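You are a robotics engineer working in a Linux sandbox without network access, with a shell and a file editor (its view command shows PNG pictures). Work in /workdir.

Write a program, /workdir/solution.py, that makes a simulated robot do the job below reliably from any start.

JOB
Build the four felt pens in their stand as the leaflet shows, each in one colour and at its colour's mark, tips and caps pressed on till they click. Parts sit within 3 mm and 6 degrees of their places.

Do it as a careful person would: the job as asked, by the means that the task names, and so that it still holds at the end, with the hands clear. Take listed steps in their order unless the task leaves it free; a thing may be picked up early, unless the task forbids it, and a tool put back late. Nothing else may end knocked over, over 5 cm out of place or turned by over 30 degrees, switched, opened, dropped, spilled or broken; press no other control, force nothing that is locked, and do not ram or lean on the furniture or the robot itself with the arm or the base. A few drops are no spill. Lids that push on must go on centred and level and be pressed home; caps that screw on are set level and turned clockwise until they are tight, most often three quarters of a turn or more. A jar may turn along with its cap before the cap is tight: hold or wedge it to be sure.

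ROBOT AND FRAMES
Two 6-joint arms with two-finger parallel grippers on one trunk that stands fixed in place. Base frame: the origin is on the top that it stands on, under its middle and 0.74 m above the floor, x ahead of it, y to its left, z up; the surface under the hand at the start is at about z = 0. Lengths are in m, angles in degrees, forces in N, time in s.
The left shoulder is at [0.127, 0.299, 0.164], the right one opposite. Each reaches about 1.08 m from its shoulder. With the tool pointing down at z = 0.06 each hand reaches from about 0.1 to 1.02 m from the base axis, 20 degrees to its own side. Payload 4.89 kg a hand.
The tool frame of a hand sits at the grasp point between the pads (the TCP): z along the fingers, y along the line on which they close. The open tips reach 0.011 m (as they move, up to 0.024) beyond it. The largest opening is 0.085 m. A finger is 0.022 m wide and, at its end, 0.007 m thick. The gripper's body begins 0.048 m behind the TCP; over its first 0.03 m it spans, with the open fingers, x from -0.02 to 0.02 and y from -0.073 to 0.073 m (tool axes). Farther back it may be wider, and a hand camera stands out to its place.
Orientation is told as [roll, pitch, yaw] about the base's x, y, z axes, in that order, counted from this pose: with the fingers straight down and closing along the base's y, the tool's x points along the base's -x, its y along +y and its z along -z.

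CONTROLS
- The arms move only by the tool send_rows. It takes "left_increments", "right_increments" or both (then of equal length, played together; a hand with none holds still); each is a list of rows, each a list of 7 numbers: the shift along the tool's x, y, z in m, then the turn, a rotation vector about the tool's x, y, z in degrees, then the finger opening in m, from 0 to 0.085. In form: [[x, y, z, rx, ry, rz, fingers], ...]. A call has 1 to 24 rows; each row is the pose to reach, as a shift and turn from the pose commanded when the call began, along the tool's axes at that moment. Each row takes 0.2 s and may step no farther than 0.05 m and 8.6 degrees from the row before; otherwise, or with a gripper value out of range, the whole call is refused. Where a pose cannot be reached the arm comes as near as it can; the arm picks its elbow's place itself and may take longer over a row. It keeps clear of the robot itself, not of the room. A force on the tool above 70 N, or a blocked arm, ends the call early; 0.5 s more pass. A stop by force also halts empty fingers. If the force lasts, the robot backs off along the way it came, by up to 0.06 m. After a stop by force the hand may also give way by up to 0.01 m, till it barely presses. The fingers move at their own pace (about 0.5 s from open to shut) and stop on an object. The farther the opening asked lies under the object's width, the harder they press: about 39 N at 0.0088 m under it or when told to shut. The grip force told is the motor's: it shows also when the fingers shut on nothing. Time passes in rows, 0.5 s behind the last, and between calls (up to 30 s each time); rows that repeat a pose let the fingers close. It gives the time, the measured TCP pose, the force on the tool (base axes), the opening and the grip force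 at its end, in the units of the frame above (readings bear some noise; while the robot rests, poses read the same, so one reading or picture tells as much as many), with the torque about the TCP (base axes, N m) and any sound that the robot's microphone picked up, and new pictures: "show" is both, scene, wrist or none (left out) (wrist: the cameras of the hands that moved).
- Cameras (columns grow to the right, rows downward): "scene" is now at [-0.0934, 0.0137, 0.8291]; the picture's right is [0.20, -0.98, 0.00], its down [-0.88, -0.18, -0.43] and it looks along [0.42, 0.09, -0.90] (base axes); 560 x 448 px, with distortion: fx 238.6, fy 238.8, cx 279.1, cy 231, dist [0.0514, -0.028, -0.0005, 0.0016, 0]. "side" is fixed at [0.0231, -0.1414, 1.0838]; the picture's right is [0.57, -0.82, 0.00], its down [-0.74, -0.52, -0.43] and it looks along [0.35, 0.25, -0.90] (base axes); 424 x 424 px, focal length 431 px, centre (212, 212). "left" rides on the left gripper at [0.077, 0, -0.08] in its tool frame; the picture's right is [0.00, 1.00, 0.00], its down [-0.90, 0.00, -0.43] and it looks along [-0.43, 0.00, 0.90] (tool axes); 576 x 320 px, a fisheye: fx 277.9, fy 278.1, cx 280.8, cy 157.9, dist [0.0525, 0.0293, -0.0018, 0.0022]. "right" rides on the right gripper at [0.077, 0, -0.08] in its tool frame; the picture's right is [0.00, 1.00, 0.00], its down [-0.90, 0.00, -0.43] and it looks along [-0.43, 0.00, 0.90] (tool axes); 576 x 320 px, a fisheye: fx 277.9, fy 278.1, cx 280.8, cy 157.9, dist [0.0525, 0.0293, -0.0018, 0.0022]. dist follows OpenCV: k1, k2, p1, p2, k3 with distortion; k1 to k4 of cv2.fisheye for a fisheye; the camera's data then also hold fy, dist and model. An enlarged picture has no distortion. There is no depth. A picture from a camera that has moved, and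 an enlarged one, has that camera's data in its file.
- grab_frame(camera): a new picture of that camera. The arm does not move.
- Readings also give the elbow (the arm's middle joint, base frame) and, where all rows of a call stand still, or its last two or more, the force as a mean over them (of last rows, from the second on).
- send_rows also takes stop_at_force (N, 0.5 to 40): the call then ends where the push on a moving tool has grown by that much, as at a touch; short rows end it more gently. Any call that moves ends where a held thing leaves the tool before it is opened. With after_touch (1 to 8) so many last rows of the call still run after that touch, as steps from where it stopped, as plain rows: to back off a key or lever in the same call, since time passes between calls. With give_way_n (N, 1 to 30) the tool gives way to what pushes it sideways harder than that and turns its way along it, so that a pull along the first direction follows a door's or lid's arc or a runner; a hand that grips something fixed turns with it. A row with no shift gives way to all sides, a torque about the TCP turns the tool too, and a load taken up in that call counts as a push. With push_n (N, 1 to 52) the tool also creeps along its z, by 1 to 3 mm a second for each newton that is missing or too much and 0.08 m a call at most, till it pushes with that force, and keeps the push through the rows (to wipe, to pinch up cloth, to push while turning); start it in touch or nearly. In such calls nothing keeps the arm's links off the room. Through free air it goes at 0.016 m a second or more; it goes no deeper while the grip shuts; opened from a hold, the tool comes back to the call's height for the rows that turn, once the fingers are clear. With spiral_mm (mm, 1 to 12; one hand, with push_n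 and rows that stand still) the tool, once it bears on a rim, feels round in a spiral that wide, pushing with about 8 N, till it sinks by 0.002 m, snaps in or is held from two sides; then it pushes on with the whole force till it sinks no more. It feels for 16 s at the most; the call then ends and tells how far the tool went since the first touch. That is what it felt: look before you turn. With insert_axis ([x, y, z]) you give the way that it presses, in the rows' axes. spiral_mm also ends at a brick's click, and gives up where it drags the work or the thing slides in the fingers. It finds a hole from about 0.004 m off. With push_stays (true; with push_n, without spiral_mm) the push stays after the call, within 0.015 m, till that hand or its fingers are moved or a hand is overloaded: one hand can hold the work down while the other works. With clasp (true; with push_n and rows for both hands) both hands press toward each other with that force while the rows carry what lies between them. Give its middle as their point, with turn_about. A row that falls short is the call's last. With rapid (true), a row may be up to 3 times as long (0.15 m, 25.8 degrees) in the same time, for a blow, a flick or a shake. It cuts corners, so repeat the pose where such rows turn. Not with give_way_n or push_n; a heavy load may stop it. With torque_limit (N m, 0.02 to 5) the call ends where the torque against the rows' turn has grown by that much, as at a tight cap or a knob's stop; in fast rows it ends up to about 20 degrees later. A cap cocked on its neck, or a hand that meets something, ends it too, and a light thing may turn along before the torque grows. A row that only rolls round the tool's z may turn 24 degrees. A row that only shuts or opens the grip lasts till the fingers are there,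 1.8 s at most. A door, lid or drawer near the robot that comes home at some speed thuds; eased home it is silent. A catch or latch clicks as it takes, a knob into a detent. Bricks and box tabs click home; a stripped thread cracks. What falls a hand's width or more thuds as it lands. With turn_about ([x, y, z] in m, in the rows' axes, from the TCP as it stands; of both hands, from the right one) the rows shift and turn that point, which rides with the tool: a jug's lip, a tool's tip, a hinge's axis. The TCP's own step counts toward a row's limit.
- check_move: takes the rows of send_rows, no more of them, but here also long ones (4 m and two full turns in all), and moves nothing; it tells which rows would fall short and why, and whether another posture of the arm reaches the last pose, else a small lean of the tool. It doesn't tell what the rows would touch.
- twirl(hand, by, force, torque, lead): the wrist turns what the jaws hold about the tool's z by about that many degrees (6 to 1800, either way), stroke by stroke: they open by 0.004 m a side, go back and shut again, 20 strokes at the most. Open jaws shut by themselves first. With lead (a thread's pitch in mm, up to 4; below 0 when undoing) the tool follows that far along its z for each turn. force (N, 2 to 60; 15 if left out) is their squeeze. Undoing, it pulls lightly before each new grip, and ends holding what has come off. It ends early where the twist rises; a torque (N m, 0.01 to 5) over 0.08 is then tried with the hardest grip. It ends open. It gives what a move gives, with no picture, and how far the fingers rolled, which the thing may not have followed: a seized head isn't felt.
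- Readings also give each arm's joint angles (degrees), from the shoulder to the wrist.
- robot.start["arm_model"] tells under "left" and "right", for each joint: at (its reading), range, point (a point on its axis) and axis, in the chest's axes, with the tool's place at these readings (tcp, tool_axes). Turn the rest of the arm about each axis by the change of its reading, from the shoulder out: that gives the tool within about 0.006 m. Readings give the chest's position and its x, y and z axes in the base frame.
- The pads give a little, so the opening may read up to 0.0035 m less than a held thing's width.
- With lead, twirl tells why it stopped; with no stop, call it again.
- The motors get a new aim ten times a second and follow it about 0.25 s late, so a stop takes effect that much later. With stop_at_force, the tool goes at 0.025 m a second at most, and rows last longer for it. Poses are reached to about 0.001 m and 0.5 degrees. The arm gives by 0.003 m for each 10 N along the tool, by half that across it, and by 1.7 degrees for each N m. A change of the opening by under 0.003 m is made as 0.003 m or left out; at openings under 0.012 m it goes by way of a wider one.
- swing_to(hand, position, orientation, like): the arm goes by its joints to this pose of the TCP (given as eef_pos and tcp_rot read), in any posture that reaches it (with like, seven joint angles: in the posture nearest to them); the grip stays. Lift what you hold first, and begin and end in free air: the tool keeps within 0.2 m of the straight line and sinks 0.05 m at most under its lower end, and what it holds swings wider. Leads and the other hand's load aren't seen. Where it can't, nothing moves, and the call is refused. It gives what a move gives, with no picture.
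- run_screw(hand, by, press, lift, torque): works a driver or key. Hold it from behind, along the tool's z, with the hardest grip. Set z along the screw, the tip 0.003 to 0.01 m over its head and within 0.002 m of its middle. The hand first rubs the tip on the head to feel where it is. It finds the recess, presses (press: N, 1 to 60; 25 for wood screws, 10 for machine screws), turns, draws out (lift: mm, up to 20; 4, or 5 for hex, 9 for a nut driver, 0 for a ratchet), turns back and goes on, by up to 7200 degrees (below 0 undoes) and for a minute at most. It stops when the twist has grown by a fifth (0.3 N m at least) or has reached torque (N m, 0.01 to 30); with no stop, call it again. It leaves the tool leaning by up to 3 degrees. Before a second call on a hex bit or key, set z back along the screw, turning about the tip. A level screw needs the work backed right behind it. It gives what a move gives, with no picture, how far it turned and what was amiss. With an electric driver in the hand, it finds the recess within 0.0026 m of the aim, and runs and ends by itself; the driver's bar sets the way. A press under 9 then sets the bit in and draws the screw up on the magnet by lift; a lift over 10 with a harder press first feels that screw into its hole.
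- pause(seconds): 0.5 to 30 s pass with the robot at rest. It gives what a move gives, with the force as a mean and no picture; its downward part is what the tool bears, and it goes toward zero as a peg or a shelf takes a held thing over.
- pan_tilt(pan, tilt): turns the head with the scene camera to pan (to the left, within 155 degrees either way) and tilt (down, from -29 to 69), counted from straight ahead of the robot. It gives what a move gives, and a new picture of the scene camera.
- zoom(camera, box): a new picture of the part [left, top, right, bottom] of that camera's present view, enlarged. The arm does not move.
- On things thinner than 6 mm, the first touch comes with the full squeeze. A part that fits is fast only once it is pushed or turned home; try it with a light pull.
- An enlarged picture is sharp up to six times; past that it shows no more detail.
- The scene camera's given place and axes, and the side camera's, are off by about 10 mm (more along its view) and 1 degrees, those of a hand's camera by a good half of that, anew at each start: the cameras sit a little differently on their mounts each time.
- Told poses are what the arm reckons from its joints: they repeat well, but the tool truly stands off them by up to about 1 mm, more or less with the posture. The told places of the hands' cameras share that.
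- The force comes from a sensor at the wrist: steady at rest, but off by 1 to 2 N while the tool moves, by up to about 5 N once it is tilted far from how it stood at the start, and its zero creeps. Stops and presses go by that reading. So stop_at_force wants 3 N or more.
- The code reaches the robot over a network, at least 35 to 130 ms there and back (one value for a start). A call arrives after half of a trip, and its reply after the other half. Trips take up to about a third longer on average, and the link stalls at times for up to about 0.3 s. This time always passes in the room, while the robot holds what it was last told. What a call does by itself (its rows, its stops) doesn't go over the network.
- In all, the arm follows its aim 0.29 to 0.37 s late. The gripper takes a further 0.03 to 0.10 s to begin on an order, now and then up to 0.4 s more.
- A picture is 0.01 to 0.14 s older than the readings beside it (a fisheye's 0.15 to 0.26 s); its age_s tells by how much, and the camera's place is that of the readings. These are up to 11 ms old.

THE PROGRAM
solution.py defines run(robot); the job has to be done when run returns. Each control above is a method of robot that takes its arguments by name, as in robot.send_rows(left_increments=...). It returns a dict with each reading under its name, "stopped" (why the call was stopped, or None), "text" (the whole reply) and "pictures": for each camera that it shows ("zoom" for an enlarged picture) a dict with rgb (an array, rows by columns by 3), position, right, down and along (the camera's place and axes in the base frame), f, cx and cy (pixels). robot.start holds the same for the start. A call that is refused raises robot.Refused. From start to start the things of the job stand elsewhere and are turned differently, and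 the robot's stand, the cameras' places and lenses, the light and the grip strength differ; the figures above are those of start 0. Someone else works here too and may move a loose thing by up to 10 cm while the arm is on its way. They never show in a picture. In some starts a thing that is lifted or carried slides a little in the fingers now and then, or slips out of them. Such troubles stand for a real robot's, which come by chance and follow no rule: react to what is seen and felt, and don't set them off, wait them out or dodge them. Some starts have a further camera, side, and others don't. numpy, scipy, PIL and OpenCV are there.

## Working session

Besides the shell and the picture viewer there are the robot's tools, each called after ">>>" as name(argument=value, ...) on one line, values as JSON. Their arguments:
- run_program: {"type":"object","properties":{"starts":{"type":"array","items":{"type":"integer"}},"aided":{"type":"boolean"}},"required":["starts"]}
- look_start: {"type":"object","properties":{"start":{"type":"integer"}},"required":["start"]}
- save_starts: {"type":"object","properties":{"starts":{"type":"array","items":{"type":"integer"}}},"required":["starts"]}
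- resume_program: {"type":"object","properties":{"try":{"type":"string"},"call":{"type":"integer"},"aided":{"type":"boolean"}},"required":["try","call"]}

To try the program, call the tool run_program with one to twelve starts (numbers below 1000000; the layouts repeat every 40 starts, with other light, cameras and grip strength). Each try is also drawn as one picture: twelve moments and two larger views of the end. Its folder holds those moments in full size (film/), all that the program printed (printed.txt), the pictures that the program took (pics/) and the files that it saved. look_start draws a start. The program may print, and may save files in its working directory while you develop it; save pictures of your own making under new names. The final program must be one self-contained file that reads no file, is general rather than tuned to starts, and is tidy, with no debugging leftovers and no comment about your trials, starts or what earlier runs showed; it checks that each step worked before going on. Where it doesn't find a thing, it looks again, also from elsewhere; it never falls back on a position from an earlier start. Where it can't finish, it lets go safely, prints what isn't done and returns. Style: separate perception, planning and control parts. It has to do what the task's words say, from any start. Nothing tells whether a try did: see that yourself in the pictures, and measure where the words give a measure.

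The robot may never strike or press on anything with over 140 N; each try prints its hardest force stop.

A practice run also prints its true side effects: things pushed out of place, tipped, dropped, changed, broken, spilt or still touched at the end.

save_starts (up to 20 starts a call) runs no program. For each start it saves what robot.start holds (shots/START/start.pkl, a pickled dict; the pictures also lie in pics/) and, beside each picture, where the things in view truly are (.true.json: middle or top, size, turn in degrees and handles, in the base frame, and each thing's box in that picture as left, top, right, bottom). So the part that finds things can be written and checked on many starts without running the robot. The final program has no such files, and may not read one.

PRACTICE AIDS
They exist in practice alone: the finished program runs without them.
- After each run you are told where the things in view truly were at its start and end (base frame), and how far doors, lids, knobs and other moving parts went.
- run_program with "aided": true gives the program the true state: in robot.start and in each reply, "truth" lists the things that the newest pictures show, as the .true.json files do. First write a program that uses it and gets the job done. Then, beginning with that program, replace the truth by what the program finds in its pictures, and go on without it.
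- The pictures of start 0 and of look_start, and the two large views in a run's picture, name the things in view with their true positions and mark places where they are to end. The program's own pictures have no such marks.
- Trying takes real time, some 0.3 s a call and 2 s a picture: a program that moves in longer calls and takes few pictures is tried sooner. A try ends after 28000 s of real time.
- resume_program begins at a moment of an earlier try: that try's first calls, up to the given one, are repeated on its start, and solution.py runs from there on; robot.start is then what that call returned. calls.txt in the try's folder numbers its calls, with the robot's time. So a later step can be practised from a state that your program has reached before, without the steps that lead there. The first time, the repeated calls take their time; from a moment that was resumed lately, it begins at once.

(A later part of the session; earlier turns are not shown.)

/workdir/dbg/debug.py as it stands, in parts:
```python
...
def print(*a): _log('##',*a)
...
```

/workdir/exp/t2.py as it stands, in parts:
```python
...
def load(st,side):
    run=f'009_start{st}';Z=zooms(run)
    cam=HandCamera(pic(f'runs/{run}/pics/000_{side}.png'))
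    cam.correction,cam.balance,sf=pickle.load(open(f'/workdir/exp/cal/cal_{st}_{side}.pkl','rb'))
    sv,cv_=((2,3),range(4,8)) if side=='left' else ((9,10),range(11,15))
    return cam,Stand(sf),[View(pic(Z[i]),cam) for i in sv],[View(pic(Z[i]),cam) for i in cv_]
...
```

```bash
cd /workdir && cat src/60_job.py; cat dbg/debug.py; cat build.sh; cat dev.py
```

```text
# ======================================================================================
# The job
# ======================================================================================

REST_HEIGHT = 0.35
SURVEY_HEIGHT = 0.44
TRIES_PER_PART = 9


class Job:
    """Builds the pens step by step; one arm works while the other rests at its side."""

    def __init__(self, robot):
        self.arms = [Arm(robot, side) for side in ("left", "right")]
        self.world = World()
        self.stale = False  # whether things may have moved since the last survey

    # ---------------------------------------------------------------- moving about

    def rest_pose(self, arm):
        return pose(FINGERS_DOWN, [arm.base[0] + 0.34, 1.05 * arm.base[1], REST_HEIGHT])

    def space(self, arm, but=None):
        other, = (each for each in self.arms if each is not arm)
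        resting = Posture.holding(other.base, self.rest_pose(other))
        return Space(arm.base, self.world.solids(but) + resting.solids)

    def rest(self, arm):
        """Takes an arm up over everything and out to its own side."""
        goal = self.rest_pose(arm)
        if np.abs(arm.aim - goal).max() > 0.02:
            high = shifted(arm.aim, (REST_HEIGHT - arm.aim[2, 3]) * UP)
            if not arm.follow(straight(arm.aim, high) + sweep(arm.base, high, goal)):
                arm.travel(self.space(arm), [goal])

    def travel(self, arm, goals, opening=None):
        for other in self.arms:
            if other is not arm:
                self.rest(other)
        return arm.travel(self.space(arm), goals, opening)

    def reach(self, arm, goals, opening=None):
        number = self.travel(arm, goals, opening)
        if number is None:
            raise Setback("the hand cannot get there")
        return number

    def view(self, arm, target, offset, radius):
        """A picture of a ball about the target, from about this offset."""
        self.reach(arm, viewpoints(arm.base, arm.aim, target, offset))
        return arm.look(around(target, radius))

    def nearest_arms(self, point):
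        return sorted(self.arms, key=lambda arm: norm(arm.base - point))

    # ---------------------------------------------------------------- finding things

    def scan(self, arm, spots):
        """Pictures from high above of these spots, given for the left side of the table."""
        views = []
        for x, y in spots:
            spot = np.array([x, np.sign(arm.base[1]) * y, 0])
            eye = np.array([np.clip(x, 0.3, 0.45), spot[1], SURVEY_HEIGHT])
            goal = camera_pose(eye, 0, np.arctan2(x - eye[0], SURVEY_HEIGHT))
            if self.travel(arm, [goal], None if arm.load else WIDE_OPEN) is not None:
                views.append(arm.look(spot + 0.21 * heading(YAWS[::6])))
        return views

    def scan_table(self, wide):
        spots = [(0.32, y) for y in (0.48, 0.32, 0.16, 0)]
        if wide:
            spots += [(0.12, y) for y in (0, 0.17, 0.34, 0.58)] + [(0.32, 0.64)]
            spots += [(0.54, y) for y in (0.6, 0.42, 0.24)]
        return spots

    def prepare(self):
        """Looks the table over and calibrates each hand's camera on the stand."""
        world, scans = self.world, {}
        for arm in sorted(self.arms, key=lambda each: -abs(each.aim[1, 3])):
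            self.rest(arm)
        for wide in (False, True):
            for arm in self.arms:
                views = self.scan(arm, self.scan_table(wide))
                arm.camera.set_balance(views)
                scans[arm] = [view.renewed() for view in views]
            self.find_furniture(scans)
            if world.stand:
                break
        else:
            raise Setback("the stand is nowhere to be seen")
        for arm in reversed(self.arms):
            self.calibrate(arm)
        self.take_stock({arm: [view.renewed() for view in scans[arm]] for arm in self.arms})

    def calibrate(self, arm):
        for _ in range(3):
            views = [arm.look(self.world.stand.middle + 0.125 * heading(YAWS))
                     for goal in calibration_poses(self.world.stand)
                     if self.travel(arm, [goal]) is not None]
            if calibrate(arm.camera, views):
                return
            self.find_furniture({each: self.scan(each, self.scan_table(False)) for each in self.arms})
        raise Setback(f"the {arm.side} hand's camera could not be calibrated")

    def find_furniture(self, scans):
        world = self.world
        views = [view for each in scans.values() for view in each]
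        world.leaflet = find_leaflet(views) or world.leaflet
        world.stand = find_block(Stand, views)
        known = [world.stand] if world.stand else []
        world.rack, world.board = find_holders(scans.values(), known)

    def take_stock(self, scans):
        """Notes where the blocks and all parts that are still needed are."""
        world = self.world
        last_stand = world.stand
        self.find_furniture(scans)
        if not world.stand:
            world.stand = last_stand
            raise Setback("the stand is nowhere to be seen")
        world.holes = world.holes or read_marks(world.stand, sum(scans.values(), []))
        world.loose = {}
        self.note_parts([found for views in scans.values() for found in self.search(views)])
        if world.board:
            world.board = face_board(world.board, sum(scans.values(), []), world.loose.values())
        self.stale = False

    def wanted(self):
        held = [(arm.load.shape, arm.load.colour) for arm in self.arms if arm.load]
        return [(shape, colour) for shape in STEPS for colour in COLOURS
                if shape not in self.world.built[colour] and (shape, colour) not in held]

    def search(self, views):
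        world = self.world
        known = world.pens() + world.stand.prints + (world.leaflet.solids if world.leaflet else [])
        shapes = [shape for shape in STEPS if any(shape is each for each, _ in self.wanted())]
        return find_parts(shapes, views, world.blocks, known)

    def note_parts(self, sightings):
        for part, _ in sorted(sightings, key=lambda sighting: -sighting[1]):
            if ((part.shape, part.colour) in self.wanted()
                    and not any(part.overlaps(other) for other in self.world.loose.values())):
                self.world.loose.setdefault((part.shape, part.colour), part)

    def survey(self, wide=False):
        self.take_stock({arm: self.scan(arm, self.scan_table(wide)) for arm in self.arms})

    def inspect(self, arm, part):
        """Looks at a part and its neighbours from two sides and close by."""
        world, radius = self.world, 0.04 + part.shape.length / 1.4
        aside = 0.075 * heading(bearing(part.axis) + 55 * DEG)
        offsets = sorted((0.21 * UP + aside, 0.21 * UP - aside),
                         key=lambda offset: norm(part.middle + offset - arm.aim[:3, 3]))
        views = [self.view(arm, part.middle, offset, radius) for offset in offsets]
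        for name in ("stand", "rack", "board"):
            block = getattr(world, name)
            if block and block.solids[0].distance(part.middle) < 0.04:
                block, support = fit_outline(block, views, (1, 1, 0.5, 0.05, 0.05, 0.5), 3 * MM)
                if support < 0.3:
                    raise Setback(f"the {name} has moved")
                setattr(world, name, block)
        sightings = [(each, trust) for each, trust in self.search(views)
                     if norm(each.middle - part.middle) < radius]
        key = part.shape, part.colour
        near = {k: world.loose.pop(k) for k, each in list(world.loose.items())
                if norm(each.middle - part.middle) < radius + 0.02}
        self.note_parts(sightings)
        self.note_parts([(each, 0) for k, each in near.items() if k != key])
        if key not in world.loose:
            raise Setback(f"the {part} is not where it was")
        return world.loose[key]

    # ---------------------------------------------------------------- taking parts

    def fetch(self, shape, colour, tries):
        """Takes a part so that it can be fitted, or else moves it to where that is possible."""
        world, key = self.world, (shape, colour)
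        if self.stale:
            self.survey()
        if key not in world.loose:
            self.survey(wide=True)
        if key not in world.loose:
            raise Setback(f"the {colour} {shape.name} is nowhere to be seen")
        part = world.loose[key]
        arms = self.nearest_arms(part.middle)
        if not part.upright:
            part = self.inspect(arms[0], part)
        for arm in arms:
            if self.pick(arm, part, direct_grasps(part, world.seated(*key), self.space(arm, key),
                                                  self.space(arm, colour))):
                return
            if self.pick(arm, part, free_grasps(self.space(arm, key), [
                    *side_grasps(part, to_fit=False), *end_grasps(part)])):
                return self.lay_down(arm)
        if not any(self.roll(arm, part) for arm in arms if not part.upright):
            raise Setback(f"there is no room to take the {part}")

    def confirm(self, arm, part):
        """Looks past the fingers at a part; returns how far it is from where it was thought."""
        view = arm.look(around(part.middle, 0.6 * part.shape.length + 0.01))
        seen, trust = refine_part(part, [view], self.world.blocks)
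        height = part.shape.grip[0]
        shift = (seen.at(height) - part.at(height)) * [1, 1, part.upright]
        if trust < LEAST_TRUST or seen.colour != part.colour or norm(shift) > 3.5 * MM:
            raise Setback(f"the {part} is not where it was")
        return shift

    def pick(self, arm, part, grasps):
        """Takes a part with the first grasp that the arm can get to; tells whether there is one."""
        for grasp in itertools.islice(grasps, 8):
            if self.travel(arm, [shifted(grasp.frame, grasp.lift * UP)], grasp.opening) is not None:
                break
        else:
            return False
        goal = shifted(grasp.frame, self.confirm(arm, part))
        arrived = (arm.feel(shifted(goal, (grasp.lift - 0.6 * HOVER) * UP), pace=6 * MM)
                   and arm.feel(goal, pace=4 * MM))
        if not arrived:
            if arm.frame[2, 3] - goal[2, 3] > 2 * MM:
                raise Setback(f"the fingers met something on their way to the {part}")
            arm.follow([shifted(arm.aim, MM * UP)])
        arm.set_fingers(0)
        del self.world.loose[part.shape, part.colour]
        if abs(arm.width - grasp.width) > 3.5 * MM:
            arm.set_fingers(grasp.opening)
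            raise Setback(f"the fingers did not close on the {part}")
        arm.load = moved(grasp.held, inverse(arm.frame) @ goal)
        arm.rise(max(grasp.lift, part.shape.sunk + 0.025))
        return True

    def lay_down(self, arm):
        """Lays the held part on a free spot of the table."""
        for frame in itertools.islice(layings(self.space(arm), arm.load, arm.aim), 12):
            if self.travel(arm, [shifted(frame, 0.012 * UP)]) is not None:
                break
        else:
            raise Setback(f"there is no room to lay down the {arm.load}")
        arm.feel(frame, pace=2 * MM)
        part = moved(arm.load, frame)
        self.let_go(arm, laying_opening(arm.load))
        self.world.loose[part.shape, part.colour] = part

    def let_go(self, arm, opening, height=0.05):
        arm.set_fingers(opening)
        arm.load = None
        arm.rise(height)

    def roll(self, arm, part):
        """Rolls a part away from what it lies against; tells whether there is room for that."""
        strokes = rolls(self.space(arm, (part.shape, part.colour)), part)
        number = self.travel(arm, [shifted(frame, HOVER * UP) for frame, _ in strokes], 0.03)
        if number is None:
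            return False
        frame, stroke = strokes[number]
        frame = shifted(frame, self.confirm(arm, part))
        arm.set_fingers(0)
        arm.feel(shifted(frame, 4 * MM * UP), pace=5 * MM) and arm.feel(
            shifted(frame, -4 * MM * UP), 3, 1.2 * MM)
        if abs(arm.frame[2, 3] - frame[2, 3]) > 2.5 * MM:
            raise Setback(f"the fingertips did not land on the {part}")
        arm.follow([shifted(arm.aim, -1.5 * MM * UP)])
        arm.feel(shifted(arm.aim, stroke), BUMP_FORCE)
        arm.rise(0.04)
        self.world.loose[part.shape, part.colour] = moved(part, pose(np.eye(3), stroke / 2))
        return True

    # ---------------------------------------------------------------- fitting parts

    def find_seat(self, view, shape, colour, screens=()):
        """Where exactly a part has to go, from a close view of its place."""
        world = self.world
        stand, support = fit_outline(world.stand, [view], (2, 2, 1, 0.1, 0.1, 1), 3 * MM,
                                     [*screens, *world.pens()])
        if support > 0.5:
            world.stand = stand
        seat = world.seated(shape, colour)
        if shape is not BARREL:
            pen, support = fit_outline(world.seated(TIPPED if shape is CAP else BARREL, colour),
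                                       [view], (0.6, 0.6, 0.3, 0.5, 0.5, 1), 2 * MM,
                                       [*screens, *world.pens(colour), *world.stand.solids])
            rim = pen.at(shape.seat + entry_depth(shape))
            seat = replace(seat, frame=pose(np.eye(3), rim - entry_depth(shape) * UP))
        if support < 0.4:
            raise Setback("the stand has moved")
        return seat

    def line_up(self, arm):
        """Looks at the held part over its place; returns the tool frame that seats it, and it."""
        shape, colour = arm.load.shape, arm.load.colour
        rim = self.world.seated(shape, colour).at(entry_depth(shape))
        part = moved(arm.load, arm.aim)
        view = arm.look(np.vstack([around(rim, 0.05), around(part.top, 0.012)]))
        self.check_grip(arm)
        part, trust = fit_held(moved(arm.load, arm.aim), view, arm.aim)
        if trust < 0.35:
            raise Setback(f"the {part} has shifted in the fingers")
        arm.load = moved(part, inverse(arm.aim))
        seat = self.find_seat(view, shape, colour, part.solids)
        upright = turned(arm.aim, swing(part.axis, UP), part.at(0))
        return shifted(upright, seat.at(0) - part.at(0)), seat

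    def check_grip(self, arm):
        if arm.load and arm.width < 1.3 * arm.load.shape.radius:
            part, arm.load = arm.load, None
            raise Setback(f"the {part} slipped out of the fingers")

    def fit(self, arm):
        """Puts the held part into its place in the pen, and lets go of it."""
        shape, colour = arm.load.shape, arm.load.colour
        depth = entry_depth(shape)
        frames = fittings(self.space(arm, colour), arm.load, self.world.seated(shape, colour))
        if self.travel(arm, [shifted(frame, (depth + HOVER) * UP) for frame in frames]) is None:
            return self.lay_down(arm)
        for nudge in ([0, 0], [1.3, 0], [-1.3, 0], [0, 1.3], [0, -1.3], [2.6, 0], [-2.6, 0]):
            home, seat = self.line_up(arm)
            home = shifted(home, np.c_[np.cross(home[:3, 1], UP), home[:3, 1]] @ nudge * MM)
            if self.insert(arm, home, seat):
                self.world.built[colour].append(shape)
                return self.let_go(arm, release_opening(shape), 0.055)
            self.check_grip(arm)
            arm.rise(home[2, 3] + depth + HOVER - arm.aim[2, 3])
        self.lay_down(arm)

    def insert(self, arm, home, seat):
        """Goes down to the frame that seats the held part; tells whether the part went in."""
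        shape = seat.shape
        depth = entry_depth(shape)
        if not arm.feel(shifted(home, (depth + 3 * MM) * UP), pace=6 * MM):
            return False
        arm.settle()
        arm.follow([shifted(home, (depth + 2 * MM) * UP)] * 2)
        if shape is TIP:
            return arm.press(home[2, 3] - 1.5 * MM)
        if arm.feel(shifted(home, (depth - 5 * MM) * UP), pace=1.6 * MM):
            arm.feel(shifted(home, (finger_stop(home, shape, seat) + 0.5 * MM) * UP), 5, 5 * MM)
        self.check_grip(arm)
        entered = depth - (arm.frame[2, 3] - home[2, 3])
        return entered > (depth - 9 * MM if shape is CAP else 6 * MM)

    def press_cap(self, arm, colour):
        """Presses a cap home with the shut fingertips; tells whether it clicked."""
        cap = self.world.seated(CAP, colour)
        frames = upright_grips(self.space(arm, colour), cap.top, YAWS, 0)
        frame = frames[self.reach(arm, [shifted(each, HOVER * UP) for each in frames], 0)]
        arm.feel(shifted(frame, -2 * MM * UP), pace=2 * MM)
        clicked = "snap" in arm.reading["text"] or arm.press(frame[2, 3] - 3 * MM)
        arm.rise(0.04)
        return clicked

    def turn_clip(self, arm, colour):
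        """Turns a pen till its clip points along the stand, as on the leaflet."""
        world = self.world
        for _ in range(4):
            cap = world.seated(CAP, colour)
            view = self.view(arm, cap.top, 0.16 * UP, 0.045)
            world.stand, _ = fit_outline(world.stand, [view], (2, 2, 1, 0.1, 0.1, 1), 3 * MM,
                                         world.pens())
            cap, trust = refine_part(world.seated(CAP, colour), [view], [])
            clip = find_clip(cap, view)
            if trust < LEAST_TRUST or clip is None:
                raise Setback(f"the {colour} cap is not on its pen")
            twist = wrap(bearing(world.stand.frame[:3, 0]) - clip)
            if abs(twist) < 3 * DEG:
                return
            frames = upright_grips(self.space(arm, colour), cap.at(30 * MM), [clip, clip + np.pi],
                                   0.03, twist)
            frame = frames[self.reach(arm, [shifted(each, 0.032 * UP) for each in frames], 0.03)]
            if arm.feel(frame, pace=6 * MM):
                arm.set_fingers(2 * CAP.radius - 3 * MM)
                arm.follow(straight(arm.aim, turned(arm.aim, turn(twist * UP), arm.aim[:3, 3])))
            self.let_go(arm, 0.03, 0.04)

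    # ---------------------------------------------------------------- the whole job

    def recover(self):
        """After a setback: lifts the hands clear and marks what is known as doubtful."""
        self.stale = True
        for arm in self.arms:
            arm.settle()
            if arm.aim[2, 3] < 0.22:
                arm.follow(straight(arm.aim, shifted(arm.aim, 0.07 * UP), 0.012))
            if arm.load and arm.width < 1.3 * arm.load.shape.radius:
                arm.load = None

    def advance(self, shape, colour, tries):
        """Does the next thing that brings a part nearer to its place."""
        if not any(arm.load for arm in self.arms):
            self.fetch(shape, colour, tries)
        elif self.stale:
            self.survey()
        for arm in self.arms:
            if arm.load:
                self.fit(arm)
                if shape is CAP and CAP in self.world.built[colour]:
                    self.turn_clip(arm, colour)
                    self.press_cap(arm, colour)

    def build(self):
        self.prepare()
        for step, shape in enumerate(STEPS):
            tries = {colour: 0 for colour in COLOURS if len(self.world.built[colour]) == step}
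            while tries:
                held = [arm.load.colour for arm in self.arms if arm.load]
                colour = held[0] if held else min(tries, key=lambda each: tries[each] // 3)
                try:
                    self.advance(shape, colour, tries[colour])
                except Setback as setback:
                    print(f"Looking again, since {setback}.")
                    self.recover()
                tries[colour] += 1
                if shape in self.world.built[colour] or tries[colour] == TRIES_PER_PART:
                    del tries[colour]

    def finish(self):
        for arm in self.arms:
            self.rest(arm)
        missing = [f"{colour} {shape.name}" for shape in STEPS for colour in COLOURS
                   if shape not in self.world.built[colour]]
        print("Not fitted: " + ", ".join(missing) + "." if missing else "All four pens are built.")


def run(robot):
    job = Job(robot)
    try:
        job.build()
    except Setback as setback:
        print(f"Giving up, since {setback}.")
    job.finish()


# ---- DEBUG (not part of the final program)
import pickle as _pk, traceback as _tb, time as _time, builtins as _bi
_LOG=[];_REC=[];_T=[0.0];_NZ=[0];_JOB=[None]
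def _f(v,k=1e3,n=1): return '['+' '.join(f'{x*k:.{n}f}' for x in np.ravel(v))+']'
def _log(*a): _LOG.append(f'{_T[0]:.0f}s c{len(_REC)} z{_NZ[0]-1} '+' '.join(map(str,a)))
def print(*a): _log('##',*a)
def _p(p): return f'{p} {_f(p.middle)} yaw {bearing(p.axis)/DEG:.0f} pitch {np.arcsin(np.clip(p.axis[2],-1,1))/DEG:.1f}'
class _Robot:
    def __init__(s,r): s.r=r;s.start=r.start;s.Refused=r.Refused
    def __getattr__(s,name):
        def f(**kw):
            try: rep=getattr(s.r,name)(**kw)
            except s.Refused as e:
                _REC.append((name,kw,str(e)));_log('REFUSED',name,e);raise
            _REC.append((name,kw,{**rep,'pictures':{k:{a:b for a,b in v.items() if a!='rgb'} for k,v in rep['pictures'].items()}}))
            _T[0]=rep.get('t',_T[0]);_NZ[0]+=name=='zoom'
            if name=='check_move' and 'short' in rep['text']: _log('  check:',rep['text'][:150])
            if rep['stopped']: _log('  stop:',rep['stopped'][:110])
            if 'out of reach' in rep['text']: _log('  OUT OF REACH')
            if 'heard' in rep: _log('  heard:',rep['heard'])
            return rep
        return f
def _wrap(owner,name,after=None,before=None):
    get=(lambda n:owner[n]) if isinstance(owner,dict) else (lambda n:getattr(owner,n))
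    try: old=get(name)
    except (KeyError,AttributeError): return
    def new(*a,**k):
        if before: before(*a,**k)
        r=old(*a,**k)
        if after: after(r,*a,**k)
        return r
    owner.__setitem__(name,new) if isinstance(owner,dict) else setattr(owner,name,new)
_G=globals();_LAST={}
_wrap(_G,'fit_outline',lambda r,t,*a,**k:_LAST.__setitem__(type(t).__name__,(r[1],r[0].middle-t.middle,r[0])))
_wrap(_G,'refine_part',lambda r,t,v,*a,**k:_LAST.__setitem__('refine',r))
_wrap(_G,'calibrate',lambda r,c,v:_log('calib',len(v),r and _f(r.middle),_f(c.correction[:3,3]),_f(turn_vector(c.correction[:3,:3]),1/DEG,2)))
_wrap(_G,'find_parts',lambda r,*a,**k:_log('  seen',' '.join(f'{p.colour[:3]}-{p.shape.name[:3]}:{t:.2f}' for p,t in r)))
_wrap(_G,'fit_held',lambda r,p,v,t:_log('  held',f'{r[1]:.2f}','foot',_f((r[0].at(0)-p.at(0))@t[:3,:3]),'tilt',_f(np.cross(p.axis,r[0].axis)@t[:3,:3],1/DEG)))
_wrap(_G,'find_clip',lambda r,c,v:_log('  clip',r and round(wrap(r-bearing(_JOB[0].world.stand.frame[:3,0]))/DEG,1),_p(c),f"{_LAST['refine'][1]:.2f}"))
def _stock(r,j,s):
    w=j.world;_log('stock',*[f'{type(b).__name__} {_f(b.frame[:3,3])} {bearing(b.frame[:3,0])/DEG:.1f}' for b in (*w.blocks,w.leaflet) if b],'missing',[f'{c} {s.name}' for s,c in j.wanted() if (s,c) not in w.loose])
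_wrap(Job,'take_stock',_stock)
_wrap(Job,'inspect',lambda r,j,a,p:_log('inspect',_p(r),'moved',_f(r.middle-p.middle)))
_wrap(Job,'confirm',lambda r,j,a,p:_log('  confirm',a.side,p,_f(r),f"{_LAST['refine'][1]:.2f}",'tilt',round(np.arccos(min(1,-a.aim[2,2]))/DEG),'open',_f(a.opening)))
_wrap(Job,'pick',lambda r,j,a,p,g:_log('pick',r,a.side,p,'w',_f(a.width),a.load and _f(a.load.at(0))+_f(a.load.axis,1,2)))
_wrap(Job,'lay_down',lambda r,j,a:_log('laid',_f(a.aim[:3,3])))
_wrap(Job,'roll',lambda r,j,a,p:_log('roll',r,p))
_wrap(Job,'find_seat',lambda r,j,v,s,c,*a:_log('  seat',_f(r.at(0)),'stand',f"{_LAST['Stand'][0]:.2f}",_f(_LAST['Stand'][1]),*(() if s is BARREL else ('pen',f"{_LAST['Part'][0]:.2f}",_f(_LAST['Part'][1])))))
_wrap(Job,'insert',lambda r,j,a,h,s:_log('insert',r,s,'off',_f((a.frame-h)[:3,3]),'F',_f(a.force,1)))
def _press(r,a,floor):
    R=[x[2] for x in _REC[_LAST['n']:] if x[0]=='send_rows']
    _log('  press',r,' '.join(f"{(x[a.side+'_eef_pos'][2]-floor)*1e3:.1f}/{x[a.side+'_force'][2]:.0f}" for x in R))
_wrap(Arm,'press',_press,lambda *a:_LAST.__setitem__('n',len(_REC)))
_wrap(Job,'recover',None,lambda j,*a:_log('  last fits',{k:round(v[0],2) for k,v in _LAST.items() if k not in('n','refine')},'refine' in _LAST and _p(_LAST['refine'][0])+f" {_LAST['refine'][1]:.2f}"))
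_wrap(Job,'__init__',lambda r,j,rb:_JOB.__setitem__(0,j))
_run=run
def run(robot):
    t0=_time.process_time()
    try: _run(_Robot(robot))
    except Exception: _log('## CRASH',_tb.format_exc()[-700:])
    if type(robot).__name__!='Replay':
        open('log.txt','w').write('\n'.join(_LOG)+'\n');_pk.dump((robot.start,_REC),open('rec.pkl','wb'))
        L=[l.replace('## ','').replace('Looking again, since ','') for l in _LOG if '##' in l]
        _bi.print(' | '.join(L[:5]+L[5:][-1:]),f'({len(L)-1} setbacks, cpu {_time.process_time()-t0:.0f})')
#!/bin/sh
# build.sh [final]: joins src/*.py (plus the debug hooks unless "final") into solution.py
cd /workdir
if [ "$1" = final ]; then cat src/*.py > solution.py; else cat src/*.py dbg/debug.py $1 > solution.py; fi
python -c "import ast;ast.parse(open('solution.py').read())" && python solution.py && wc -l solution.py
import glob,json,pickle,sys,time,types
import numpy as np,cv2
S=types.ModuleType('S');sys.modules['S']=S
for f in sorted(glob.glob('/workdir/src/*.py')): exec(compile(open(f).read(),f,'exec'),S.__dict__)
globals().update({k:v for k,v in S.__dict__.items() if not k.startswith('__')})
np.set_printoptions(precision=1,suppress=True,linewidth=170)
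def pic(f):
    p=json.load(open(f.replace('.png','.json')));p['rgb']=cv2.imread(f)[:,:,::-1].copy();return p
def zooms(run): return sorted(glob.glob(f'/workdir/runs/{run}/pics/*zoom.png'),key=lambda f:int(f.split('/')[-1].split('_')[0]))
def truth(st):
    seen={}
    for f in glob.glob(f'/workdir/shots/{st%40}/pics/*.true.json'):
        for t in json.load(open(f))['things']: seen[(t['name'],tuple(t['centre']))]=t
    return list(seen.values())
def draw(view,things,out=None,scale=1,screens=()):
    im=cv2.resize(np.clip(view.raw[...,::-1],0,255).astype(np.uint8),None,fx=scale,fy=scale,interpolation=cv2.INTER_CUBIC)
    for t in things:
        if t is None: continue
        p,_=t.outline(local(t.frame,view.eye));p=apply(t.frame,p);p=p[view.sees(p,screens)]
        for u in (view.project(p)+.5)*scale-.5: cv2.circle(im,(int(round(u[0])),int(round(u[1]))),0,(255,0,255),-1)
    if out: cv2.imwrite(out,im)
    return im
```

```bash
cd /workdir && ./build.sh && tail -5 runs/011_start2/calls.txt | cut -c1-300; cat runs/011_start2/printed.txt
```

```text
2032 solution.py
24 27.7 s send_rows
25 28.8 s pause
26 28.8 s check_move
27 30.4 s send_rows
28 31.4 s pause
```

>>> run_program(starts=[2,12])

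```text
start 2: the program ran to its end; ended at 31 s after 28 calls; force stops 0; side effects: none; picture: runs/012_start2/film.png
truly, at the start (base frame, m): pen stand middle [0.337, 0.179, 0.015], turned 9.0 degrees; felt pen barrel middle [0.339, 0.359, 0.048], turned -93.0 degrees; ink core middle [0.278, 0.419, 0.039], turned -93.0 degrees; felt pen barrel middle [0.345, 0.471, 0.048], turned -93.0 degrees; ink core middle [0.272, 0.307, 0.039], turned -93.0 degrees; felt pen barrel middle [0.336, 0.303, 0.048], turned -93.0 degrees; ink core middle [0.281, 0.475, 0.039], turned -93.0 degrees; felt pen barrel middle [0.342, 0.415, 0.048], turned -93.0 degrees; ink core middle [0.275, 0.363, 0.039], turned -93.0 degrees; felt pen tip middle [0.208, -0.247, 0.007], turned -59.0 degrees; felt pen cap middle [0.332, -0.133, 0.025], turned 15.0 degrees; felt pen tip middle [0.205, -0.164, 0.007], turned 157.0 degrees; felt pen cap middle [0.328, -0.069, 0.025], turned -31.0 degrees; felt pen tip middle [0.215, -0.106, 0.007], turned -25.0 degrees; felt pen cap middle [0.348, -0.183, 0.041], turned 0.0 degrees; felt pen tip middle [0.201, -0.066, 0.007], turned 74.0 degrees
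truly, at the end (base frame, m): pen stand middle [0.337, 0.179, 0.015], turned 9.0 degrees; felt pen barrel middle [0.339, 0.359, 0.048], turned -93.0 degrees; ink core middle [0.278, 0.419, 0.039], turned -93.0 degrees; felt pen barrel middle [0.345, 0.471, 0.048], turned -93.0 degrees; ink core middle [0.272, 0.307, 0.039], turned -93.0 degrees; felt pen barrel middle [0.336, 0.303, 0.048], turned -93.0 degrees; ink core middle [0.281, 0.475, 0.039], turned -93.0 degrees; felt pen barrel middle [0.342, 0.415, 0.048], turned -93.0 degrees; ink core middle [0.275, 0.363, 0.039], turned -93.0 degrees; felt pen tip middle [0.208, -0.247, 0.007], turned -59.0 degrees; felt pen cap middle [0.332, -0.133, 0.025], turned 15.0 degrees; felt pen tip middle [0.205, -0.164, 0.007], turned 157.0 degrees; felt pen cap middle [0.328, -0.069, 0.025], turned -31.0 degrees; felt pen tip middle [0.215, -0.106, 0.007], turned -25.0 degrees; felt pen cap middle [0.348, -0.183, 0.041], turned 0.0 degrees; felt pen tip middle [0.201, -0.066, 0.007], turned 74.0 degrees
26s c23 z3 Giving up, since the hand was stopped on its way. | 31s c28 z3 CRASH Traceback (most recent call last):
  File "solution.py", line 2027, in run
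    try: _run(_Robot(robot))
         ~~~~^^^^^^^^^^^^^^^
  File "solution.py", line 1966, in run
    job.finish()
    ~~~~~~~~~~^^
  File "solution.py", line 1954, in finish
    self.rest(arm)
    ~~~~~~~~~^^^^^
  File "solution.py", line 1572, in rest
    arm.travel(self.space(arm), [goal])
    ~~~~~~~~~~^^^^^^^^^^^^^^^^^^^^^^^^^
  File "solution.py", line 1511, in travel
    raise Setback("the hand was stopped on its way")
<run_path>.Setback: the hand was stopped on its way
 (1 setbacks, cpu 0)

start 12: the program ran to its end; ended at 22 s after 19 calls; force stops 0; side effects: none; picture: runs/012_start12/film.png
truly, at the start (base frame, m): pen stand middle [0.242, 0.091, 0.015], turned -154.0 degrees; felt pen barrel middle [0.28, 0.293, 0.048], turned -98.0 degrees; felt pen barrel middle [0.295, 0.404, 0.048], turned -98.0 degrees; ink core middle [0.21, 0.246, 0.039], turned -98.0 degrees; felt pen barrel middle [0.273, 0.238, 0.048], turned -98.0 degrees; ink core middle [0.232, 0.412, 0.039], turned -98.0 degrees; felt pen barrel middle [0.288, 0.349, 0.048], turned -98.0 degrees; felt pen tip middle [0.255, -0.332, 0.007], turned -162.0 degrees; felt pen cap middle [0.384, -0.15, 0.008], turned 19.0 degrees; felt pen tip middle [0.158, -0.198, 0.007], turned 153.0 degrees; felt pen cap middle [0.273, -0.097, 0.025], turned -152.0 degrees; felt pen tip middle [0.233, -0.177, 0.027], turned -90.0 degrees; felt pen cap middle [0.298, -0.233, 0.041], turned 0.0 degrees; felt pen tip middle [0.233, -0.121, 0.027], turned -90.0 degrees; felt pen cap middle [0.298, -0.289, 0.041], turned 0.0 degrees; pen leaflet middle [0.548, 0.014, 0.133], turned -83.0 degrees
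truly, at the end (base frame, m): pen stand middle [0.242, 0.091, 0.015], turned -154.0 degrees; felt pen barrel middle [0.28, 0.293, 0.048], turned -98.0 degrees; ink core middle [0.224, 0.357, 0.039], turned -98.0 degrees; felt pen barrel middle [0.295, 0.404, 0.048], turned -98.0 degrees; ink core middle [0.21, 0.246, 0.039], turned -98.0 degrees; felt pen barrel middle [0.273, 0.238, 0.048], turned -98.0 degrees; ink core middle [0.232, 0.412, 0.039], turned -98.0 degrees; felt pen barrel middle [0.288, 0.349, 0.048], turned -98.0 degrees; ink core middle [0.217, 0.301, 0.039], turned -98.0 degrees; felt pen tip middle [0.255, -0.332, 0.007], turned -162.0 degrees; felt pen cap middle [0.384, -0.15, 0.008], turned 19.0 degrees; felt pen tip middle [0.158, -0.198, 0.007], turned 153.0 degrees; felt pen cap middle [0.273, -0.097, 0.025], turned -152.0 degrees; felt pen tip middle [0.233, -0.177, 0.027], turned -90.0 degrees; felt pen cap middle [0.298, -0.233, 0.041], turned 0.0 degrees; felt pen tip middle [0.233, -0.121, 0.027], turned -90.0 degrees
18s c14 z1 Giving up, since the hand was stopped on its way. | 22s c19 z1 CRASH Traceback (most recent call last):
  File "solution.py", line 2027, in run
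    try: _run(_Robot(robot))
         ~~~~^^^^^^^^^^^^^^^
  File "solution.py", line 1966, in run
    job.finish()
    ~~~~~~~~~~^^
  File "solution.py", line 1954, in finish
    self.rest(arm)
    ~~~~~~~~~^^^^^
  File "solution.py", line 1572, in rest
    arm.travel(self.space(arm), [goal])
    ~~~~~~~~~~^^^^^^^^^^^^^^^^^^^^^^^^^
  File "solution.py", line 1511, in travel
    raise Setback("the hand was stopped on its way")
<run_path>.Setback: the hand was stopped on its way
 (1 setbacks, cpu 0)
```

```bash
cd /workdir && cat runs/012_start2/log.txt | cut -c1-260; cat runs/012_start12/log.txt | cut -c1-260; cat > exp/rec.py <<'E'
import pickle,sys
st,rec=pickle.load(open(f'/workdir/runs/{sys.argv[1]}/rec.pkl','rb'))
a,b=int(sys.argv[2]),int(sys.argv[3])
for i,(n,kw,r) in enumerate(rec,1):
    if a<=i<=b:
        print(i,n,{k:(len(v),[round(x,4) for x in v[-1]]) if 'increments' in k else v for k,v in kw.items()})
        print('    ',(r if isinstance(r,str) else r['text'].replace('\n',' | '))[:int(sys.argv[4]) if len(sys.argv)>4 else 900])
E
python exp/rec.py 012_start2 20 27 1300
```

```text
22s c19 z3   stop: stopped in row 5 (left hand): the arm was blocked (forearm on something outside); the commanded pose is now th
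25s c22 z3   stop: stopped in row 5 (left hand): the arm was blocked (forearm on something outside); the commanded pose is now th
26s c23 z3 ## Giving up, since the hand was stopped on its way.
28s c24 z3   stop: stopped in row 5 (left hand): the arm was blocked (forearm on something outside); the commanded pose is now th
30s c27 z3   stop: stopped in row 5 (left hand): the arm was blocked; the commanded pose is now the measured one
31s c28 z3 ## CRASH Traceback (most recent call last):
  File "solution.py", line 2027, in run
    try: _run(_Robot(robot))
         ~~~~^^^^^^^^^^^^^^^
  File "solution.py", line 1966, in run
    job.finish()
    ~~~~~~~~~~^^
  File "solution.py", line 1954, in finish
    self.rest(arm)
    ~~~~~~~~~^^^^^
  File "solution.py", line 1572, in rest
    arm.travel(self.space(arm), [goal])
    ~~~~~~~~~~^^^^^^^^^^^^^^^^^^^^^^^^^
  File "solution.py", line 1511, in travel
    raise Setback("the hand was stopped on its way")
<run_path>.Setback: the hand was stopped on its way

17s c13 z1   stop: stopped in row 8 (left hand): the arm was blocked; the commanded pose is now the measured one
18s c14 z1 ## Giving up, since the hand was stopped on its way.
19s c15 z1   stop: stopped in row 3 (left hand): the arm was blocked (forearm on something outside); the commanded pose is now th
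21s c18 z1   stop: stopped in row 3 (left hand): the arm was blocked (forearm on something outside); the commanded pose is now th
22s c19 z1 ## CRASH Traceback (most recent call last):
  File "solution.py", line 2027, in run
    try: _run(_Robot(robot))
         ~~~~^^^^^^^^^^^^^^^
  File "solution.py", line 1966, in run
    job.finish()
    ~~~~~~~~~~^^
  File "solution.py", line 1954, in finish
    self.rest(arm)
    ~~~~~~~~~^^^^^
  File "solution.py", line 1572, in rest
    arm.travel(self.space(arm), [goal])
    ~~~~~~~~~~^^^^^^^^^^^^^^^^^^^^^^^^^
  File "solution.py", line 1511, in travel
    raise Setback("the hand was stopped on its way")
<run_path>.Setback: the hand was stopped on its way

20 pause {'seconds': 0.5}
     t: 23.6 | left_eef_pos: [0.3844, 0.0095, 0.347] | left_tcp_rot: [0.0, 12.4, 0.0] | left_force: [0.0, -0.2, 0.0] | left_mean force: [0.11, -0.04, 0.0] | left_torque: [0.03, -0.02, -0.02] | left_grip_width: 0.0852 | left_grasp_force: 0.1 | left_joint angles: [33.6, 6.8, 0.0, 80.9, 77.4, 83.2, 33.0] | left_elbow: [0.098, 0.386, 0.586] | right_eef_pos: [0.4006, -0.4415, 0.35] | right_tcp_rot: [0.0, 0.0, 0.0] | right_force: [0.2, 0.7, -0.2] | right_mean force: [0.46, 0.48, -0.29] | right_torque: [-0.09, 0.04, 0.0] | right_grip_width: 0.0852 | right_grasp_force: 0.0 | right_joint angles: [-26.7, -24.4, 0.0, 108.4, 83.9, 90.0, -26.7] | right_elbow: [-0.094, -0.335, 0.551] | the left forearm leant on something, up to 4 N | chest position: [0.0002, 0.0, 0.1638] | chest axes: [[1.0, 0.0, 0.0], [0.0, 1.0, 0.0], [0.0, 0.0, 1.0]] | head pan, tilt: [11.7, 64.2] | hardest press of base, trunk or arm so far: 55 N | stops so far: 1
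21 check_move {'left_increments': (19, [-0.0148, 0.4315, -0.0063, 0.0, -12.4, 0.0, 0.085])}
     every row is in reach
22 send_rows {'left_increments': (19, [-0.0148, 0.4315, -0.0063, 0.0, -12.4, 0.0, 0.085])}
     t: 25.1 | left_eef_pos: [0.3922, 0.0229, 0.3468] | left_tcp_rot: [-0.1, 12.3, -0.1] | left_force: [0.1, -0.2, -0.2] | left_torque: [0.02, -0.01, -0.01] | left_grip_width: 0.0852 | left_grasp_force: 0.0 | left_joint angles: [31.9, 6.2, 0.0, 81.7, 77.4, 83.5, 31.3] | left_elbow: [0.0949, 0.3899, 0.5872] | right_eef_pos: [0.4006, -0.4415, 0.35] | right_tcp_rot: [0.0, 0.0, 0.0] | right_force: [0.6, 0.6, -0.4] | right_torque: [-0.08, 0.09, 0.0] | right_grip_width: 0.0852 | right_grasp_force: 0.1 | right_joint angles: [-26.7, -24.5, 0.0, 108.4, 83.9, 90.0, -26.7] | right_elbow: [-0.094, -0.335, 0.551] | left joints allow a turn about the tool's z of: [200.0, -140.0] | the left forearm leant on something, up to 45 N | chest position: [0.0002, 0.0, 0.1638] | chest axes: [[1.0, 0.0, -0.0001], [0.0, 1.0, -0.0001], [0.0001, 0.0001, 1.0]] | head pan, tilt: [11.7, 64.2] | hardest press of base, trunk or arm so far: 55 N | stops so far: 2 | stopped in row 5 (left hand): the arm was blocked (forearm on something outside); the commanded pose is now the measured one
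23 pause {'seconds': 0.5}
     t: 26.1 | left_eef_pos: [0.3922, 0.023, 0.3468] | left_tcp_rot: [-0.1, 12.3, -0.1] | left_force: [0.1, 0.2, 0.1] | left_mean force: [0.02, -0.06, -0.05] | left_torque: [-0.02, -0.02, 0.0] | left_grip_width: 0.0852 | left_grasp_force: 0.1 | left_joint angles: [31.9, 6.2, 0.0, 81.7, 77.3, 83.5, 31.3] | left_elbow: [0.0949, 0.3899, 0.5872] | right_eef_pos: [0.4006, -0.4415, 0.35] | right_tcp_rot: [0.0, 0.0, 0.0] | right_force: [0.4, 0.6, -0.6] | right_mean force: [0.48, 0.51, -0.35] | right_torque: [-0.08, 0.06, 0.0] | right_grip_width: 0.0852 | right_grasp_force: 0.0 | right_joint angles: [-26.7, -24.4, 0.0, 108.4, 83.9, 90.0, -26.7] | right_elbow: [-0.094, -0.335, 0.551] | the left forearm leant on something, up to 9 N | chest position: [0.0002, 0.0, 0.1638] | chest axes: [[1.0, 0.0, -0.0001], [0.0, 1.0, -0.0001], [0.0001, 0.0001, 1.0]] | head pan, tilt: [11.7, 64.2] | hardest press of base, trunk or arm so far: 55 N | stops so far: 2
24 send_rows {'left_increments': (17, [-0.0064, 0.418, -0.0054, -0.0889, -12.3001, -0.0889, 0.085])}
     t: 27.5 | left_eef_pos: [0.3972, 0.032, 0.3464] | left_tcp_rot: [-0.1, 12.5, -0.2] | left_force: [0.2, 0.3, 0.1] | left_torque: [-0.05, 0.0, 0.0] | left_grip_width: 0.0852 | left_grasp_force: 0.0 | left_joint angles: [30.8, 5.9, 0.0, 82.0, 77.1, 83.6, 30.0] | left_elbow: [0.0939, 0.3921, 0.5871] | right_eef_pos: [0.4006, -0.4415, 0.35] | right_tcp_rot: [0.0, 0.0, 0.0] | right_force: [0.8, 0.8, -0.3] | right_torque: [-0.12, 0.12, 0.0] | right_grip_width: 0.0852 | right_grasp_force: 0.0 | right_joint angles: [-26.7, -24.4, 0.0, 108.4, 83.9, 90.0, -26.7] | right_elbow: [-0.094, -0.335, 0.551] | left joints allow a turn about the tool's z of: [200.0, -140.0] | the left forearm leant on something, up to 48 N | chest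 position: [0.0002, 0.0, 0.1638] | chest axes: [[1.0, 0.0, 0.0], [0.0, 1.0, 0.0], [0.0, 0.0, 1.0]] | head pan, tilt: [11.7, 64.2] | hardest press of base, trunk or arm so far: 55 N | stops so far: 3 | stopped in row 5 (left hand): the arm was blocked (forearm on something outside); the commanded pose is now the measured one
25 pause {'seconds': 0.5}
     t: 28.6 | left_eef_pos: [0.3971, 0.032, 0.3464] | left_tcp_rot: [-0.1, 12.5, -0.2] | left_force: [0.1, -0.1, -0.1] | left_mean force: [0.13, 0.14, -0.06] | left_torque: [0.0, 0.01, -0.01] | left_grip_width: 0.0852 | left_grasp_force: 0.1 | left_joint angles: [30.8, 5.8, 0.0, 82.0, 77.1, 83.6, 30.0] | left_elbow: [0.0939, 0.3921, 0.5871] | right_eef_pos: [0.4006, -0.4415, 0.35] | right_tcp_rot: [0.0, 0.0, 0.0] | right_force: [0.7, 0.8, -0.3] | right_mean force: [0.74, 0.79, -0.26] | right_torque: [-0.11, 0.11, 0.0] | right_grip_width: 0.0852 | right_grasp_force: 0.1 | right_joint angles: [-26.7, -24.4, 0.0, 108.4, 83.9, 90.0, -26.7] | right_elbow: [-0.094, -0.335, 0.551] | chest position: [0.0002, 0.0, 0.1638] | chest axes: [[1.0, 0.0, 0.0], [0.0, 1.0, 0.0], [0.0, 0.0, 1.0]] | head pan, tilt: [11.7, 64.2] | hardest press of base, trunk or arm so far: 55 N | stops so far: 3
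26 check_move {'left_increments': (18, [-0.0009, 0.409, -0.0046, -0.0778, -12.5002, -0.1883, 0.085])}
     every row is in reach
27 send_rows {'left_increments': (18, [-0.0009, 0.409, -0.0046, -0.0778, -12.5002, -0.1883, 0.085])}
     t: 30.2 | left_eef_pos: [0.4078, 0.0536, 0.3462] | left_tcp_rot: [-0.5, 12.4, -0.4] | left_force: [0.3, 0.2, -0.1] | left_torque: [-0.02, 0.03, 0.0] | left_grip_width: 0.0852 | left_grasp_force: 0.0 | left_joint angles: [28.0, 4.7, 0.0, 83.3, 77.2, 83.9, 27.1] | left_elbow: [0.087, 0.3981, 0.5878] | right_eef_pos: [0.4006, -0.4414, 0.35] | right_tcp_rot: [0.0, 0.0, 0.0] | right_force: [0.8, -0.2, -0.6] | right_torque: [0.04, 0.13, 0.0] | right_grip_width: 0.0852 | right_grasp_force: 0.0 | right_joint angles: [-26.7, -24.4, 0.0, 108.4, 83.9, 90.0, -26.7] | right_elbow: [-0.094, -0.335, 0.551] | left joints allow a turn about the tool's z of: [200.0, -140.0] | the left forearm leant on something, up to 58 N | chest position: [0.0002, 0.0, 0.1638] | chest axes: [[1.0, 0.0001, 0.0], [-0.0001, 1.0, -0.0001], [0.0, 0.0001, 1.0]] | head pan, tilt: [11.7, 64.2] | hardest press of base, trunk or arm so far: 55 N | stops so far: 4 | stopped in row 5 (left hand): the arm was blocked; the commanded pose is now the measured one
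```

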